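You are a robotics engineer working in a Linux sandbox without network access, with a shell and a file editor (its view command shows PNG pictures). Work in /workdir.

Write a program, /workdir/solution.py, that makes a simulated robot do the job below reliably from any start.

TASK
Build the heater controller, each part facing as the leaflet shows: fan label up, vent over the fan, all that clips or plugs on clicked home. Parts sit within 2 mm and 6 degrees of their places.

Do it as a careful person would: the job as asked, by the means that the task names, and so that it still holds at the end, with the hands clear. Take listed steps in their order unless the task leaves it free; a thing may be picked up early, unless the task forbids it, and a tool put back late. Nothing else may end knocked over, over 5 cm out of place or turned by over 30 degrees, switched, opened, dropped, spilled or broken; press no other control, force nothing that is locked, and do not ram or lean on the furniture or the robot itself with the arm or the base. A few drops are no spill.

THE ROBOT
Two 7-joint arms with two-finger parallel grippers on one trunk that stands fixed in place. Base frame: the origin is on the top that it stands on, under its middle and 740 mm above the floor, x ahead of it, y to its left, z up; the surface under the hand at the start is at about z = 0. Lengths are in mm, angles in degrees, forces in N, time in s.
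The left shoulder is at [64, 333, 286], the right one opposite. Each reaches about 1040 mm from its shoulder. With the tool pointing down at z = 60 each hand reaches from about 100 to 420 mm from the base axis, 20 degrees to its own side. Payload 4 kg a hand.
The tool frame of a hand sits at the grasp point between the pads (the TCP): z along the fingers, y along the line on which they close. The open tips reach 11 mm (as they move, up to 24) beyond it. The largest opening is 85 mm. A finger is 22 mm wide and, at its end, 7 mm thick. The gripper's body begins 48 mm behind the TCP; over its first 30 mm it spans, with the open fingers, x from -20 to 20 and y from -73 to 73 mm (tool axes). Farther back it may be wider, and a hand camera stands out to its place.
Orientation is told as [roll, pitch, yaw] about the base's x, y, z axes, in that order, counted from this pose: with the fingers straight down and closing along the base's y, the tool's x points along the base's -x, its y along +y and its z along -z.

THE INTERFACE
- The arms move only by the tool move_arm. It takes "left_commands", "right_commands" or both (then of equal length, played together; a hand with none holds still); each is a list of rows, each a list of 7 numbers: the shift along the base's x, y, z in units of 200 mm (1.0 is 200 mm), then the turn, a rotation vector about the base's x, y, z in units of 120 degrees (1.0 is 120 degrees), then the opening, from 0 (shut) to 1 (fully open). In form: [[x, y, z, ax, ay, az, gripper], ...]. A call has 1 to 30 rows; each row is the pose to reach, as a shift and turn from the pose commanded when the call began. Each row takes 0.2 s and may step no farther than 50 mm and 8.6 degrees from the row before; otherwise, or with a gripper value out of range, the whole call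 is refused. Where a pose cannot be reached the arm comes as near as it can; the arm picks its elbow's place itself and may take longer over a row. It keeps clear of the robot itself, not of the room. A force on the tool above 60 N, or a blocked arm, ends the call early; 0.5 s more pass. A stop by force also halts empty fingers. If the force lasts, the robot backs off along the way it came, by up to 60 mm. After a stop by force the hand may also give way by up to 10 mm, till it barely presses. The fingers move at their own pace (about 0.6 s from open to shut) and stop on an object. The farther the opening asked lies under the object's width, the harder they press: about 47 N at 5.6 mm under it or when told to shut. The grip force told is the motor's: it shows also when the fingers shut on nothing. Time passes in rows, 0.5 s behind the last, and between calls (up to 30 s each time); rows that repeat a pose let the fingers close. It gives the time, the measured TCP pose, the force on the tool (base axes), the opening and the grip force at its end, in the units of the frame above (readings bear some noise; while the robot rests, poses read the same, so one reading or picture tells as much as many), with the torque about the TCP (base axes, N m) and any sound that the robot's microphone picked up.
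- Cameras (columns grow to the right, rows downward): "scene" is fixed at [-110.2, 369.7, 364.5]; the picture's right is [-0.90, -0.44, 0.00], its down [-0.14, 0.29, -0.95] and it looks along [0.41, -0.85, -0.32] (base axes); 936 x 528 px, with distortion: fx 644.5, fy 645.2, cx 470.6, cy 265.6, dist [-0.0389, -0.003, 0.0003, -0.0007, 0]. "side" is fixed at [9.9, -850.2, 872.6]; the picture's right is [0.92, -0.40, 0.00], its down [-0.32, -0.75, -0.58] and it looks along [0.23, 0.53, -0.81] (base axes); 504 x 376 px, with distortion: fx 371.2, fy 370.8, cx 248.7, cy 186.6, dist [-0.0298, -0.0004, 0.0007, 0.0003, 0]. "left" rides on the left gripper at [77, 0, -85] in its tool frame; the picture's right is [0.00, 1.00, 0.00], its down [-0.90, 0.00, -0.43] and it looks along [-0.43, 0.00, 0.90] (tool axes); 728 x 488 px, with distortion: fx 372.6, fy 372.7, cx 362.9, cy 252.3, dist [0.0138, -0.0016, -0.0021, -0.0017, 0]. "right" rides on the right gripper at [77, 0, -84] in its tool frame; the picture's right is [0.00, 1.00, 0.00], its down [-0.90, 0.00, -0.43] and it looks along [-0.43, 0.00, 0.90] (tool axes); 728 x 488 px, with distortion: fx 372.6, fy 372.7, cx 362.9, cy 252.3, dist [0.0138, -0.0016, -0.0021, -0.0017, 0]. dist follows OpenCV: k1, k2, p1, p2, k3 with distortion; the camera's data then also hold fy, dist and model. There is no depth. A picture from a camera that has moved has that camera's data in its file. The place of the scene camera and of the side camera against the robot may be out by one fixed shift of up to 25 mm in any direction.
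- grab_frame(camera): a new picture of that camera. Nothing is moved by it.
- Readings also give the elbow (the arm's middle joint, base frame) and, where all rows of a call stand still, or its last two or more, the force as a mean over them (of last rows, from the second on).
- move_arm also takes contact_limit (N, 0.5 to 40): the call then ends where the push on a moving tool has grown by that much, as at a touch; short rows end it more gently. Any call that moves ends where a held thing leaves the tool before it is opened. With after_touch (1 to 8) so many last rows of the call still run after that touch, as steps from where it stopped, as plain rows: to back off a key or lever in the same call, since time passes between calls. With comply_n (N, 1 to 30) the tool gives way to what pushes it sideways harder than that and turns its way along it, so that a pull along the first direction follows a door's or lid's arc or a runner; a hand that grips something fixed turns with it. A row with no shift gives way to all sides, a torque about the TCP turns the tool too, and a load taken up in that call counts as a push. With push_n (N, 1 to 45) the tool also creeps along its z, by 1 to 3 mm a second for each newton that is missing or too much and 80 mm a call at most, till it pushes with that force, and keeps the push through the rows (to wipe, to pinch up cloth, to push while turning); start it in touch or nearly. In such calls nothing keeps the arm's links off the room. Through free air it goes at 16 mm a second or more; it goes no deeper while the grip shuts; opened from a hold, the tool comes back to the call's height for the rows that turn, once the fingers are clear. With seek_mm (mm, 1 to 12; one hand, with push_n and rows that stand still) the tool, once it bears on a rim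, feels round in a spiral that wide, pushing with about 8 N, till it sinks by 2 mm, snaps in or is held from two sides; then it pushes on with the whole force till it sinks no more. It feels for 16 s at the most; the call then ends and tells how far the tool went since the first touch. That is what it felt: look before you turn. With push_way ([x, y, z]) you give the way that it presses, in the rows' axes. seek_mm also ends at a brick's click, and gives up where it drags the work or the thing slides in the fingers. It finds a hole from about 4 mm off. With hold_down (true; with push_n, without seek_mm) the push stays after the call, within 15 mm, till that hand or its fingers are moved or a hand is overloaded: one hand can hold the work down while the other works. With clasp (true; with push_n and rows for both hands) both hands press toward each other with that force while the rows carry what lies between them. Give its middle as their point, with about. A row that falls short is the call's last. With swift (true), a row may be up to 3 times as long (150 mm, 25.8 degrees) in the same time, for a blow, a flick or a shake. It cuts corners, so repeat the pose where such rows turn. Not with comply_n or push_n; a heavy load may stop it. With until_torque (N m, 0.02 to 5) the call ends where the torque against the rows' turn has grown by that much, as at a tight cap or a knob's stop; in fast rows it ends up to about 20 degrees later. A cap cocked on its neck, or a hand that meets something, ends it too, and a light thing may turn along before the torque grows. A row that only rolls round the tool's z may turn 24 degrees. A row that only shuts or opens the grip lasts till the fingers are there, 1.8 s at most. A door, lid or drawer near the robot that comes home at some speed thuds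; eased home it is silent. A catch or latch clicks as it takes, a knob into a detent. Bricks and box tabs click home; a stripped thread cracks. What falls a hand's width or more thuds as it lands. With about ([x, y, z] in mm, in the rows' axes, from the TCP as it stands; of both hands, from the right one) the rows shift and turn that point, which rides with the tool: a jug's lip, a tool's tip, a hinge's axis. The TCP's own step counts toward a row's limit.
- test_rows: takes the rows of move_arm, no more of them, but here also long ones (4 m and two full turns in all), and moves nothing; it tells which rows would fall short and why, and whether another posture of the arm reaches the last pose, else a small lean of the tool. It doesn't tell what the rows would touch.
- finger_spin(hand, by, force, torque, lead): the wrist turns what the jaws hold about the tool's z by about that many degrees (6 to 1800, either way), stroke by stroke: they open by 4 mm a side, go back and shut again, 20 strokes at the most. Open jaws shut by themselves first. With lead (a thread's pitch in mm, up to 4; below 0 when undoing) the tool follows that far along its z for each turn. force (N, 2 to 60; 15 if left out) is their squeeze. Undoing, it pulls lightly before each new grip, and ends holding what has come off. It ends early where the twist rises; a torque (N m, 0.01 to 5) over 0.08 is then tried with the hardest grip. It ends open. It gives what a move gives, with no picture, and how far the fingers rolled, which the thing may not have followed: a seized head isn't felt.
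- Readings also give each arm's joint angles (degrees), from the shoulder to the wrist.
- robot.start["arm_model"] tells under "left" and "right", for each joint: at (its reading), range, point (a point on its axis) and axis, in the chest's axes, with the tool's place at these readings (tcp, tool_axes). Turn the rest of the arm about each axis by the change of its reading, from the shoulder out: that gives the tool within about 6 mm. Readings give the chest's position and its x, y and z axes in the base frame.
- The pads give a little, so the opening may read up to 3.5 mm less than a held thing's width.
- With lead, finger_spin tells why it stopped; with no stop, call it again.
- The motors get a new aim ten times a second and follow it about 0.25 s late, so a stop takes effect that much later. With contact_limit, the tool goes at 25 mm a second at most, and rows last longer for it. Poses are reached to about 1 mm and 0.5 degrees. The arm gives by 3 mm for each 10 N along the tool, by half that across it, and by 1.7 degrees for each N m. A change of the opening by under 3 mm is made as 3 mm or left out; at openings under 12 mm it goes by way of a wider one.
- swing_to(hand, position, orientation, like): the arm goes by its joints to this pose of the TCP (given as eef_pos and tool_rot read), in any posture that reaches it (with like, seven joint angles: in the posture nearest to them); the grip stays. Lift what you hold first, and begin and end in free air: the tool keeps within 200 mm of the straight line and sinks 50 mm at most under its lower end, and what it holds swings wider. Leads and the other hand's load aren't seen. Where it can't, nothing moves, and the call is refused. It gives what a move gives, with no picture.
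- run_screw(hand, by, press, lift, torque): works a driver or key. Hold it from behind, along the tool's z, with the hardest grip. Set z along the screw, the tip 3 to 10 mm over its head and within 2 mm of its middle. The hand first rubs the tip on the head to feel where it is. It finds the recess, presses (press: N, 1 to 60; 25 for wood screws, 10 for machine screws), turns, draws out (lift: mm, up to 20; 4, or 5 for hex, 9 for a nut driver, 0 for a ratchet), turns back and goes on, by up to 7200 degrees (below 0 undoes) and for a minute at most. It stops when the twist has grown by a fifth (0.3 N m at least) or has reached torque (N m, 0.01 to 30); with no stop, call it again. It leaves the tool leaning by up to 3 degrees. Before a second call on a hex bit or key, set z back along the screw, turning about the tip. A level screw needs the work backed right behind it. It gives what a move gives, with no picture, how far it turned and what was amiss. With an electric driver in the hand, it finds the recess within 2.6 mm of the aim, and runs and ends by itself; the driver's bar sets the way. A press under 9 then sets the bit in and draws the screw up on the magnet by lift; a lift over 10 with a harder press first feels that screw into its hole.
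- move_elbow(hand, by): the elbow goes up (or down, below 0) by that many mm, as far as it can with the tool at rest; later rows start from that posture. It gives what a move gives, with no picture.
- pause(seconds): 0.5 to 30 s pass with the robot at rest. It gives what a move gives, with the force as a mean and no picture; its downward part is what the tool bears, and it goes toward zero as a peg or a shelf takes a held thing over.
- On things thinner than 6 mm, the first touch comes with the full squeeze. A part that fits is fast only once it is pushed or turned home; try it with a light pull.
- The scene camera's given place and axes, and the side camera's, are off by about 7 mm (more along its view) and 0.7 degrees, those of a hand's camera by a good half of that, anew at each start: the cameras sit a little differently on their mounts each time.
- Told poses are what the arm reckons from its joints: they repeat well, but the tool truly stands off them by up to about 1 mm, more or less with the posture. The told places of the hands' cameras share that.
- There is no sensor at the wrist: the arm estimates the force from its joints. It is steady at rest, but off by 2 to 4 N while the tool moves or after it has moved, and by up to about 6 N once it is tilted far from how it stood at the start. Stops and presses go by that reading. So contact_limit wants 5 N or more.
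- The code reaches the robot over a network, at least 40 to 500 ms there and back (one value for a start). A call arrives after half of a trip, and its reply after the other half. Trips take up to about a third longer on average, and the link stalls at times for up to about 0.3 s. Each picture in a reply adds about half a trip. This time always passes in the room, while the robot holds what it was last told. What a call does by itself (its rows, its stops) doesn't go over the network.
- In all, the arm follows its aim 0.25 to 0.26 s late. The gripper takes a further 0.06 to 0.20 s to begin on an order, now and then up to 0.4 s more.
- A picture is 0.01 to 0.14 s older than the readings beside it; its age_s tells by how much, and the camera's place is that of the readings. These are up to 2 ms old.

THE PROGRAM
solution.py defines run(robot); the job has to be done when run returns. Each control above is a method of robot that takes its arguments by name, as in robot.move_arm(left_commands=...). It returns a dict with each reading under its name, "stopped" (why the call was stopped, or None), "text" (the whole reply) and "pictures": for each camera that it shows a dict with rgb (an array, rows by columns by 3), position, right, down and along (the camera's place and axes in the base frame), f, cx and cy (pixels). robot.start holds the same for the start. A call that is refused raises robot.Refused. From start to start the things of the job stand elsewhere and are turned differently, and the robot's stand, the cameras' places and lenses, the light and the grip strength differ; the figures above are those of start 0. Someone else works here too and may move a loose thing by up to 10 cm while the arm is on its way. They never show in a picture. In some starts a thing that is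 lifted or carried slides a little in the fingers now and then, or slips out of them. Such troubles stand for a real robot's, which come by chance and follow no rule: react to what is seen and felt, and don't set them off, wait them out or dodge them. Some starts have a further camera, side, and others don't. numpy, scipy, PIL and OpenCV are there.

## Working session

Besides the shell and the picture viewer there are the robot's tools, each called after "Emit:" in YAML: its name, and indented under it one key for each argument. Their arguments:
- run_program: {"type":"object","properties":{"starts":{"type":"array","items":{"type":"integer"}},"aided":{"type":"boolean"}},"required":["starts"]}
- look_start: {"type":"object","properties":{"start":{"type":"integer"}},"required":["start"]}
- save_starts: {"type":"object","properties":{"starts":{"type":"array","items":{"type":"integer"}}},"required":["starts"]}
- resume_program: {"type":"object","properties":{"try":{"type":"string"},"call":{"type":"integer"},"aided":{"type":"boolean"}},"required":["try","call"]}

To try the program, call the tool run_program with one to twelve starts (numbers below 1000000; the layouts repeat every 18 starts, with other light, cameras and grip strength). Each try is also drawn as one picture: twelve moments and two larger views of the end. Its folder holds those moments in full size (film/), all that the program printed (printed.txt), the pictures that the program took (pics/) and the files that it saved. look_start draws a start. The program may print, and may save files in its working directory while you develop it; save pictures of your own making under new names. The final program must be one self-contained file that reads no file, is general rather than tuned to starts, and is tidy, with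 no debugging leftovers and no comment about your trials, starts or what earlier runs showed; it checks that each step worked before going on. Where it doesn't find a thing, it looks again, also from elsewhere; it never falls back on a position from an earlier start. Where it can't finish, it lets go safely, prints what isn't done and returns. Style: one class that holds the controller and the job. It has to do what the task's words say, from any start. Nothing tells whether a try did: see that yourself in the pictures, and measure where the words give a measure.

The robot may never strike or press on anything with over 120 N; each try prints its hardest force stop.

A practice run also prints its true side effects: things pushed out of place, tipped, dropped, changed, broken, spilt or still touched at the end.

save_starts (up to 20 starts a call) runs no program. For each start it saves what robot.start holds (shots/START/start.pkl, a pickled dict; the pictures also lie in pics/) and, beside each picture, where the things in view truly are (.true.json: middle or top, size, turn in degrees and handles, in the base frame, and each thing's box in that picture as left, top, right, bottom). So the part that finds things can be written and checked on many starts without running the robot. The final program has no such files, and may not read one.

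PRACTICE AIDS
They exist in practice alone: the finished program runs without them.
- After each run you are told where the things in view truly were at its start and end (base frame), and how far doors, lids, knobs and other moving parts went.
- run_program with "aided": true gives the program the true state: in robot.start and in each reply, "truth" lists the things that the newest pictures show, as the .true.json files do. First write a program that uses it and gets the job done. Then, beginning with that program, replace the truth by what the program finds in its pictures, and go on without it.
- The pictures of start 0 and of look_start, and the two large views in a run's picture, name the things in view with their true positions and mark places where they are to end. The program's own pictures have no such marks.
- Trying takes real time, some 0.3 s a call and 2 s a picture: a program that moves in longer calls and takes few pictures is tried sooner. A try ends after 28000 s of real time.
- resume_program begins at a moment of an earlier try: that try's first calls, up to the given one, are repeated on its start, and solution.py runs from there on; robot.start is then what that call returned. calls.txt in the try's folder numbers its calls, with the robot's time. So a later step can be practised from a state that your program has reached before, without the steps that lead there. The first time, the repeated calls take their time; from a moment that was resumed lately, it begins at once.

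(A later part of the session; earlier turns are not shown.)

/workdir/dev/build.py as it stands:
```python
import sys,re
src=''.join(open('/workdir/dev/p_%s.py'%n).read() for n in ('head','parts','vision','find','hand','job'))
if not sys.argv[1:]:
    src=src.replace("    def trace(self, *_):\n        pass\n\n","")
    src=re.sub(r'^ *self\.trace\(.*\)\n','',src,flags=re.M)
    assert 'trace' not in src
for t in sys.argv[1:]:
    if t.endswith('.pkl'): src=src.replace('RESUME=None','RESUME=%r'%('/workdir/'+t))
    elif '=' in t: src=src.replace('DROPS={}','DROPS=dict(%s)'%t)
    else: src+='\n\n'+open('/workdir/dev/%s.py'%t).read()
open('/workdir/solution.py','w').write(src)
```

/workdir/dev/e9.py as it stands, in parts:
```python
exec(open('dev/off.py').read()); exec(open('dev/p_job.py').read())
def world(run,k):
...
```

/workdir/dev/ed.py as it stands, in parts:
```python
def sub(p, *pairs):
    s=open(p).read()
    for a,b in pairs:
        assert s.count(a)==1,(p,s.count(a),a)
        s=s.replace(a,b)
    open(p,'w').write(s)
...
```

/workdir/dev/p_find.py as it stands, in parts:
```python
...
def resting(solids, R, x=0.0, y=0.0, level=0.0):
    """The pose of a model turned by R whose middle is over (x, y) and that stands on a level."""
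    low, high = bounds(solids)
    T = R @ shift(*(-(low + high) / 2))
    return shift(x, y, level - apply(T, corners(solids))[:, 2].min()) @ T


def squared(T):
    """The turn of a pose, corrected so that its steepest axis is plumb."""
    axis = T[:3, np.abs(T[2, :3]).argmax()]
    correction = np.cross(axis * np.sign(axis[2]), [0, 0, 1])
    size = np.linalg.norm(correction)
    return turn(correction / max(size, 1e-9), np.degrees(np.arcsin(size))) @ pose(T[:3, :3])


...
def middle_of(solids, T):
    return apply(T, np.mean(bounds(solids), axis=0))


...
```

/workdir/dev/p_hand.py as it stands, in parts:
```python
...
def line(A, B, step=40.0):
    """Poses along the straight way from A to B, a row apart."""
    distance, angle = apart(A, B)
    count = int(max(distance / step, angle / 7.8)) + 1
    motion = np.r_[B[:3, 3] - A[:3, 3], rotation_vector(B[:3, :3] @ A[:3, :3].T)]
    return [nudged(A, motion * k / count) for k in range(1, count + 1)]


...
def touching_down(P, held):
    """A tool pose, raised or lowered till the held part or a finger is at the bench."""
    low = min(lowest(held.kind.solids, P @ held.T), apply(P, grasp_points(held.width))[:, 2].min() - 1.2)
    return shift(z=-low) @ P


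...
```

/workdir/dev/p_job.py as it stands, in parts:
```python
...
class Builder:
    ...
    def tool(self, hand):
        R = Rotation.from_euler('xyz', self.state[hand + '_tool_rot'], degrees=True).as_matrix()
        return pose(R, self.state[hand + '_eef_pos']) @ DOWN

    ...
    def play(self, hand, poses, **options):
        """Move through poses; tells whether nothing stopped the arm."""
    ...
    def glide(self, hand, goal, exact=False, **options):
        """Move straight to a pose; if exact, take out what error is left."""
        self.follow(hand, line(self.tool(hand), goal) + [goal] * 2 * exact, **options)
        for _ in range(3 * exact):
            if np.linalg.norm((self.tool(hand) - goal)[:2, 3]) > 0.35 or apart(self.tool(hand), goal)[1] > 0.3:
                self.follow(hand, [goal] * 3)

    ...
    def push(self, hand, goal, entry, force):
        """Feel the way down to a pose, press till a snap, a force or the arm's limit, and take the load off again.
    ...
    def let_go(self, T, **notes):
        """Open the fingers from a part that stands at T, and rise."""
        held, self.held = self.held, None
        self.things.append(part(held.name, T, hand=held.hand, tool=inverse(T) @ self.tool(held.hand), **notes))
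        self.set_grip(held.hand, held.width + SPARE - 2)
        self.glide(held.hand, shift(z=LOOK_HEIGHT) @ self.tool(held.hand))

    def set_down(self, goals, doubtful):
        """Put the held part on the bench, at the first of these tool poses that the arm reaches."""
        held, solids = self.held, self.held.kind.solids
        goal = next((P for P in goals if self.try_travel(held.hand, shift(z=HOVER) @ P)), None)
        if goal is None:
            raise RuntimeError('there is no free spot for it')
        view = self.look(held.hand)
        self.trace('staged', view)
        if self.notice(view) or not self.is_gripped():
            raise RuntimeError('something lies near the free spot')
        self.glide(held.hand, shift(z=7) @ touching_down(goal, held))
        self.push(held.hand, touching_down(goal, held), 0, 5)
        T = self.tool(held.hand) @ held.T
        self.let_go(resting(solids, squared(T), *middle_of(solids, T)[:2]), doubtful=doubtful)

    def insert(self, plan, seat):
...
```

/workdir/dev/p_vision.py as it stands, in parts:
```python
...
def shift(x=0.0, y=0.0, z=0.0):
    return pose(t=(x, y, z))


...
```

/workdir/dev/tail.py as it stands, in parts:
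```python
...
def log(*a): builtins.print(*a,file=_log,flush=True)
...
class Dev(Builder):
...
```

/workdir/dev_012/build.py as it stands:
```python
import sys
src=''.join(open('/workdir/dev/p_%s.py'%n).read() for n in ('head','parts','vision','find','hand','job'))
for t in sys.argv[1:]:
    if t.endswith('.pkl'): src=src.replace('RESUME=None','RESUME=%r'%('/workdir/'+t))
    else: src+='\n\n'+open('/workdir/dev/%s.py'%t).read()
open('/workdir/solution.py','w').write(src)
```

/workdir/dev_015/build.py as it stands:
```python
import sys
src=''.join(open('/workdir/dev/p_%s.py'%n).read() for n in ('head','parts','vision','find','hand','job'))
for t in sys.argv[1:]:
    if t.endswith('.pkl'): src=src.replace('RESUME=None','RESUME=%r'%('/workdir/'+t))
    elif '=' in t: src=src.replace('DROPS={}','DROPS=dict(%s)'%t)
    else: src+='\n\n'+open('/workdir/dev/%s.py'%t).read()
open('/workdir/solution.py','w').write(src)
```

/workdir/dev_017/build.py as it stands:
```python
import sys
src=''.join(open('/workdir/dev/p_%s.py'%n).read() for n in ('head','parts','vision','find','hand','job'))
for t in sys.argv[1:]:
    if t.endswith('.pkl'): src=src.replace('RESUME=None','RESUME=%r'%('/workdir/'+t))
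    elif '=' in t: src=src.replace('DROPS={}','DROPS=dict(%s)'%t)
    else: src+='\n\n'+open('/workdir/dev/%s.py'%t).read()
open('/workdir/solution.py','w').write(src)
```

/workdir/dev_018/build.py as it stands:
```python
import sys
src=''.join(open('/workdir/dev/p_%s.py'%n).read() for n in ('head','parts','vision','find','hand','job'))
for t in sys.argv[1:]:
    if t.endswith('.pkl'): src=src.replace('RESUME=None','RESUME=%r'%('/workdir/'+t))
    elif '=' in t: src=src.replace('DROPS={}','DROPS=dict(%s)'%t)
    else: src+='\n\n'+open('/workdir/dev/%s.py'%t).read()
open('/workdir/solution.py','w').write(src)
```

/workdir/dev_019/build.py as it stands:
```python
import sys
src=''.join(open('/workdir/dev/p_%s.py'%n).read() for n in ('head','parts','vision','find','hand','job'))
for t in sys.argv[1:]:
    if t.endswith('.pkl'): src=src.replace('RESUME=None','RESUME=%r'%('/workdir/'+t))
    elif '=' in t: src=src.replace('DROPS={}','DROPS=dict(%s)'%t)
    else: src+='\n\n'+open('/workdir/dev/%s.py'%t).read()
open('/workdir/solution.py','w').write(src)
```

View /tmp/a.png

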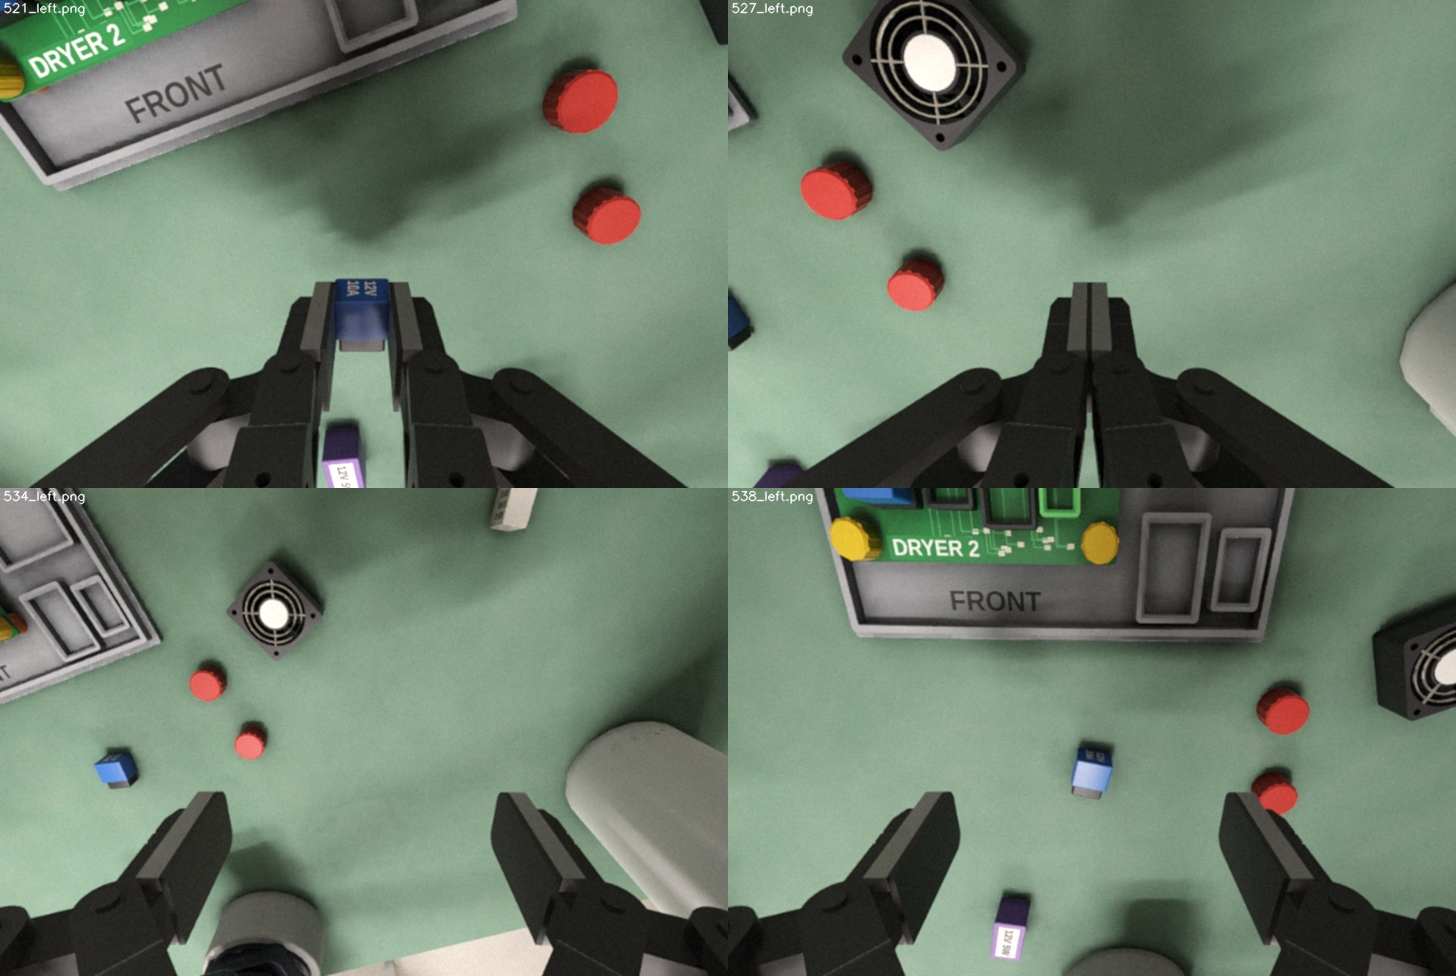

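```bash
cd /workdir && python3 - <<'E'
exec(open('dev/ed.py').read())
sub('dev/p_job.py',("""        self.glide(held.hand, shift(z=7) @ touching_down(goal, held))
        self.push(held.hand, touching_down(goal, held), 0, 5)
        T = self.tool(held.hand) @ held.T
        self.let_go(resting(solids, squared(T), *middle_of(solids, T)[:2]), doubtful=doubtful)
""","""        # A part that has slid in the fingers meets the bench early.
        goal = touching_down(goal, held)
        early = not self.play(held.hand, line(self.tool(held.hand), shift(z=7) @ goal), contact_limit=12)
        if not early:
            self.push(held.hand, goal, 0, 5)
        T = self.tool(held.hand) @ held.T
        self.let_go(resting(solids, squared(T), *middle_of(solids, T)[:2]), doubtful=doubtful or early)
"""))
E
cat > dev/slidetest.py <<'E'
_set_down=Dev.set_down
def set_down(self,goals,doubtful):
    self.n_slid=getattr(self,'n_slid',0)+1
    if self.n_slid in (1,2,4):
        self.held.T=shift(*(goals[0][:3,:3].T@[0,0,12 if self.n_slid<4 else 20]))@self.held.T; log('  FAKE SLIDE')
    return _set_down(self,goals,doubtful)
Dev.set_down=set_down
_fit=Dev.fit
def fit(self,name,seat):
    if name=='radio': raise RuntimeError('test over')
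    _fit(self,name,seat)
Dev.fit=fit
E
grep '^== relay' runs/035_start396/log.txt; ls runs/035_start396/s0*.pkl | tr '\n' ' '; sed -n '/^def run/,$p' dev/tail.py; grep -n "def line" -A10 dev/p_hand.py; sed -n 335,352p runs/035_start396/calls.txt | tr '\n' ';'
```

```text
== relay #351 t=439.7 real=1148
== relay #434 t=540.5 real=1346
runs/035_start396/s0038.pkl runs/035_start396/s0076.pkl runs/035_start396/s0110.pkl runs/035_start396/s0142.pkl runs/035_start396/s0174.pkl runs/035_start396/s0212.pkl runs/035_start396/s0241.pkl runs/035_start396/s0282.pkl runs/035_start396/s0318.pkl runs/035_start396/s0351.pkl runs/035_start396/s0434.pkl runs/035_start396/s0543.pkl runs/035_start396/s0593.pkl runs/035_start396/s0652.pkl runs/035_start396/s0687.pkl runs/035_start396/s0716.pkl runs/035_start396/s0748.pkl runs/035_start396/s0803.pkl runs/035_start396/s0837.pkl runs/035_start396/s0870.pkl def run(robot):
    b=Dev(Spy(robot))
    global RNG; RNG=np.random.default_rng(int(abs(robot.start['left_eef_pos'][0]*10)))
    try: b.build()
    except Exception: log(traceback.format_exc())
    try: b.stand_back()
    except Exception: log(traceback.format_exc())
    log('END t',b.state['t'],'real',round(_time.time()-T0),'calls',b.robot.n)
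115:def line(A, B, step=40.0):
116-    """Poses along the straight way from A to B, a row apart."""
117-    distance, angle = apart(A, B)
118-    count = int(max(distance / step, angle / 7.8)) + 1
119-    motion = np.r_[B[:3, 3] - A[:3, 3], rotation_vector(B[:3, :3] @ A[:3, :3].T)]
120-    return [nudged(A, motion * k / count) for k in range(1, count + 1)]
121-
122-
123-def sweep(hand, A, B, per_row=1):
124-    """Poses from A to B round the shoulder, turning the hand the way that its range allows."""
125-    ends = []
335 425.8 s move_arm;336 427.0 s move_arm;337 428.1 s move_arm;338 429.3 s move_arm;339 430.1 s move_arm;340 430.8 s move_arm;341 431.6 s move_arm;342 432.3 s move_arm;343 433.1 s move_arm;344 433.9 s move_arm;345 434.6 s move_arm;346 435.4 s move_arm;347 436.3 s move_arm;348 437.7 s move_arm;349 438.6 s move_arm;350 439.7 s pause;351 439.7 s grab_frame;352 442.1 s test_rows;
```

```bash
cd /workdir && cat > dev/slidetest.py <<'E'
_set_down,_td,EXTRA=Dev.set_down,touching_down,[0]
def touching_down(P,held): return shift(z=-EXTRA[0])@_td(P,held)
def set_down(self,goals,doubtful):
    self.n_slid=getattr(self,'n_slid',0)+1
    EXTRA[0]={1:12,2:10,4:18}.get(self.n_slid,0); log('  FAKE SLIDE',EXTRA)
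    try: return _set_down(self,goals,doubtful)
    finally: EXTRA[0]=0
Dev.set_down=set_down
_fit=Dev.fit
def fit(self,name,seat):
    if name=='radio': raise RuntimeError('test over')
    _fit(self,name,seat)
Dev.fit=fit
E
python3 dev/build.py tail runs/035_start396/s0351.pkl slidetest
```

```text
(no output)
```

Emit:
resume_program:
  try: "035_start396"
  call: 351

```text
start 396: the program ran to its end; ended at 731 s after 224 calls; force stops 0; side effects: none; picture: runs/039_start396/film.png
truly, at the start (base frame, mm): controller base middle [325.0, -390.0, 13.0], turned -90.0 degrees; controller board middle [357.0, -176.0, 17.0], turned -94.0 degrees; cooling fan middle [287.0, -604.0, 10.0], turned 165.0 degrees; power module middle [398.0, -587.0, 11.0], turned 98.0 degrees; humidity sensor middle [200.0, -419.0, 12.0], turned 145.0 degrees; board spacer middle [180.0, -357.0, 5.0], turned -125.0 degrees; board spacer middle [241.0, -295.0, 5.0], turned 35.0 degrees; board spacer middle [442.0, -153.0, 5.0], turned 76.0 degrees; board spacer middle [237.0, -369.0, 5.0], turned -38.0 degrees; board clip middle [105.0, -433.0, 6.0], turned 68.0 degrees; board clip middle [174.0, -30.0, 6.0], turned 100.0 degrees; board clip middle [231.0, -215.0, 6.0], turned -161.0 degrees; board clip middle [448.0, -340.0, 6.0], turned -82.0 degrees; relay middle [190.0, -317.0, 8.0], turned 30.0 degrees; relay middle [410.0, -396.0, 8.0], turned -135.0 degrees; radio module middle [425.0, -93.0, 9.0], turned 17.0 degrees
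truly, at the end (base frame, mm): controller base middle [326.0, -389.0, 13.0], turned -91.0 degrees; controller board middle [327.0, -362.0, 19.0], turned -91.0 degrees; cooling fan middle [287.0, -604.0, 10.0], turned 165.0 degrees; power module middle [398.0, -587.0, 11.0], turned 98.0 degrees; humidity sensor middle [200.0, -419.0, 12.0], turned 145.0 degrees; board spacer middle [347.0, -407.0, 10.0], turned -81.0 degrees; board spacer middle [306.0, -316.0, 10.0], turned -40.0 degrees; board spacer middle [348.0, -317.0, 10.0], turned 61.0 degrees; board spacer middle [305.0, -406.0, 10.0], turned -40.0 degrees; board clip middle [305.0, -406.0, 23.0], turned 127.0 degrees; board clip middle [348.0, -317.0, 23.0], turned 39.0 degrees; board clip middle [306.0, -316.0, 23.0], turned -163.0 degrees; board clip middle [347.0, -407.0, 23.0], turned -99.0 degrees; relay middle [327.0, -353.0, 28.0], turned -91.0 degrees; relay middle [327.0, -333.0, 28.0], turned -90.0 degrees; radio module middle [425.0, -93.0, 9.0], turned 17.0 degrees
```

```bash
cd /workdir && grep -v elbow runs/039_start396/log.txt | cut -c1-230 | head -70
```

```text
== relay #1 t=440.8 real=382
 PLAN #2 relay right dir=270 tilt=6 cost=10.6 stage roll 0 [ 412. -393.   28.] -> [281. -85.  28.]
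  v1 refit relay s=0.71 d [-0.19 -0.12  0.  ] 0.2 z 8.0
  FAKE SLIDE [12]
  v2 staged relay slide=0.2 q=0.50 gap 18.7
   #20 t=466.9 {'contact_limit': 12} [280.3, -85.0, 28.2] F [-0.4, 2.1, 1.1] gap 18.7 STOP: stopped in row 2 (right hand): the force on the tool changed by as much as was asked; the commanded pose now l  
  v5 INSPECT relay 0.67 views 3 [292. -94.   8.] up [ 1. -0. -0.] was [ 1. -0.  0.]
 PLAN #37 relay right dir=90 tilt=-45 cost=7.2 stage roll 90 [269. -76.  26.] -> [ 293. -104.   29.]
  v6 refit relay s=0.61 d [-0.79 -0.04  0.  ] -1.97 z 8.0
  FAKE SLIDE [10]
  v7 staged relay slide=1.0 q=0.53 gap 18.7
   #52 t=510.9 {'contact_limit': 12} [292.6, -103.4, 31.2] F [-2.0, 0.8, 1.5] gap 18.7 STOP: stopped in row 1 (right hand): the force on the tool changed by as much as was asked; the commanded pose now l  
  v10 INSPECT relay 0.70 views 3 [284. -87.   0.] up [0. 0. 1.] was [-0. -0.  1.]
 PLAN #69 relay right dir=0 tilt=0 cost=0.1 direct spin 0 [284. -87.  37.] -> [ 325. -333.   54.]
  v11 refit relay s=0.67 d [-0.12  0.03  0.  ] 0.06 z 0.0
  v12 held relay slide=0.1 q=0.58 gap 15.7
  v12 refit assembly s=0.55 d [-0.27 -0.13  0.27] -0.17 z 0.01
  v12 refit board s=0.55 d [0.2  0.09 0.  ] 0.22 z 15.01
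  push [ 0.22 -0.21] 7.8:0 6.6:4 5.4:8 4.9:13 4.4:18 3.4:20 2.2:25 -0.4:22<snap> | left [ 0.82 -0.11 -0.31] [-0.  0.  1.] 
  v13 refit assembly s=0.58 d [0.66 0.25 0.1 ] -0.44 z 0.11
  v13 seated relay q=0.45 a=0.80 [-0.16 -0.52  0.  ] 0.0
== relay #99 t=565.1 real=522
 PLAN #103 relay left dir=270 tilt=0 cost=11.6 stage roll 0 [ 188. -318.   28.] -> [283. -89.  28.]
  v14 refit relay s=0.62 d [0.2  0.61 0.  ] -1.15 z 8.0
  FAKE SLIDE [0]
  v15 staged relay slide=-0.1 q=0.37 gap 18.7
  push 5.0:-0 3.0:0 0.3:-0 -0.1:3 -0.1:9 | left [ 0.15 -0.22  0.8 ] [-1.  0. -1.] 
 PLAN #128 relay left dir=90 tilt=-39 cost=8.0 stage roll 90 [ 276. -103.   27.] -> [294. -71.  28.]
  v16 refit relay s=0.64 d [-0.16 -0.96  0.  ] -0.35 z 8.0
  FAKE SLIDE [18]
  v17 staged relay slide=0.7 q=0.61 gap 18.7
   #145 t=631.8 {'contact_limit': 12} [294.0, -71.3, 28.9] F [-2.9, -1.9, 2.4] gap 18.7 STOP: stopped in row 2 (left hand): the force on the tool changed by as much as was asked; the commanded pose now li  
  v20 INSPECT relay 0.68 views 3 [284. -88.   0.] up [-0.  0.  1.] was [ 0. -0.  1.]
 PLAN #166 relay right dir=90 tilt=0 cost=1.9 direct spin 0 [284. -88.  37.] -> [ 326. -352.   54.]
  v21 refit relay s=0.74 d [-0.08 -1.24  0.  ] -1.51 z 0.0
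 PLAN #172 relay right dir=270 tilt=0 cost=1.4 direct spin 0 [284. -89.  37.] -> [ 326. -352.   54.]
  v22 refit relay s=0.70 d [0.14 0.12 0.  ] 0.46 z 0.0
  v23 held relay slide=-0.2 q=0.45 gap 18.7
  v23 refit assembly s=0.75 d [-0.16 -0.26 -0.53] -0.13 z -0.42
  v23 refit board s=0.71 d [-0.02 -0.07  0.  ] -0.25 z 14.58
  push [-0.03  0.65] 7.3:0 6.5:4 5.3:9 4.9:13 4.0:20 3.4:22 3.3:26(-4,1) | left [0.17 0.45 3.42] [-1.  1.  3.] 
  v24 refit assembly s=0.69 d [ 0.4  -0.03 -0.05] -0.12 z -0.47
  v24 seated relay q=0.89 a=0.93 [0.06 1.94 0.  ] -0.0
  push 3.8:1 3.1:12 3.0:18 2.6:26 2.3:29 0.1:28<snap> | left [2.   0.6  0.02] [0. 0. 1.] 
Traceback (most recent call last):
  File "solution.py", line 2183, in run
    try: b.build()
         ~~~~~~~^^
  File "solution.py", line 2037, in build
    self.fit(*self.open_seats()[0])
    ~~~~~~~~^^^^^^^^^^^^^^^^^^^^^^^
  File "solution.py", line 2200, in fit
    if name=='radio': raise RuntimeError('test over')
                      ^^^^^^^^^^^^^^^^^^^^^^^^^^^^^^^
RuntimeError: test over

END t 730.8 real 725 calls 224
```

```bash
cd /workdir && ls runs | tail -3 && python3 dev/build.py && cp solution.py final_040.py && wc -l solution.py && awk 'length>120' solution.py | wc -l; grep -c '^class ' solution.py; grep -n -i -E "open\(|pickle|truth|trace|imwrite|FAKE" solution.py; diff final_036.py solution.py
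```

```text
037_start511
038_start520
039_start396
2042 solution.py
0
1
1811,1812c1811,1815
<         self.glide(held.hand, shift(z=7) @ touching_down(goal, held))
<         self.push(held.hand, touching_down(goal, held), 0, 5)
---
>         # A part that has slid in the fingers meets the bench early.
>         goal = touching_down(goal, held)
>         early = not self.play(held.hand, line(self.tool(held.hand), shift(z=7) @ goal), contact_limit=12)
>         if not early:
>             self.push(held.hand, goal, 0, 5)
1814c1817
<         self.let_go(resting(solids, squared(T), *middle_of(solids, T)[:2]), doubtful=doubtful)
---
>         self.let_go(resting(solids, squared(T), *middle_of(solids, T)[:2]), doubtful=doubtful or early)
```

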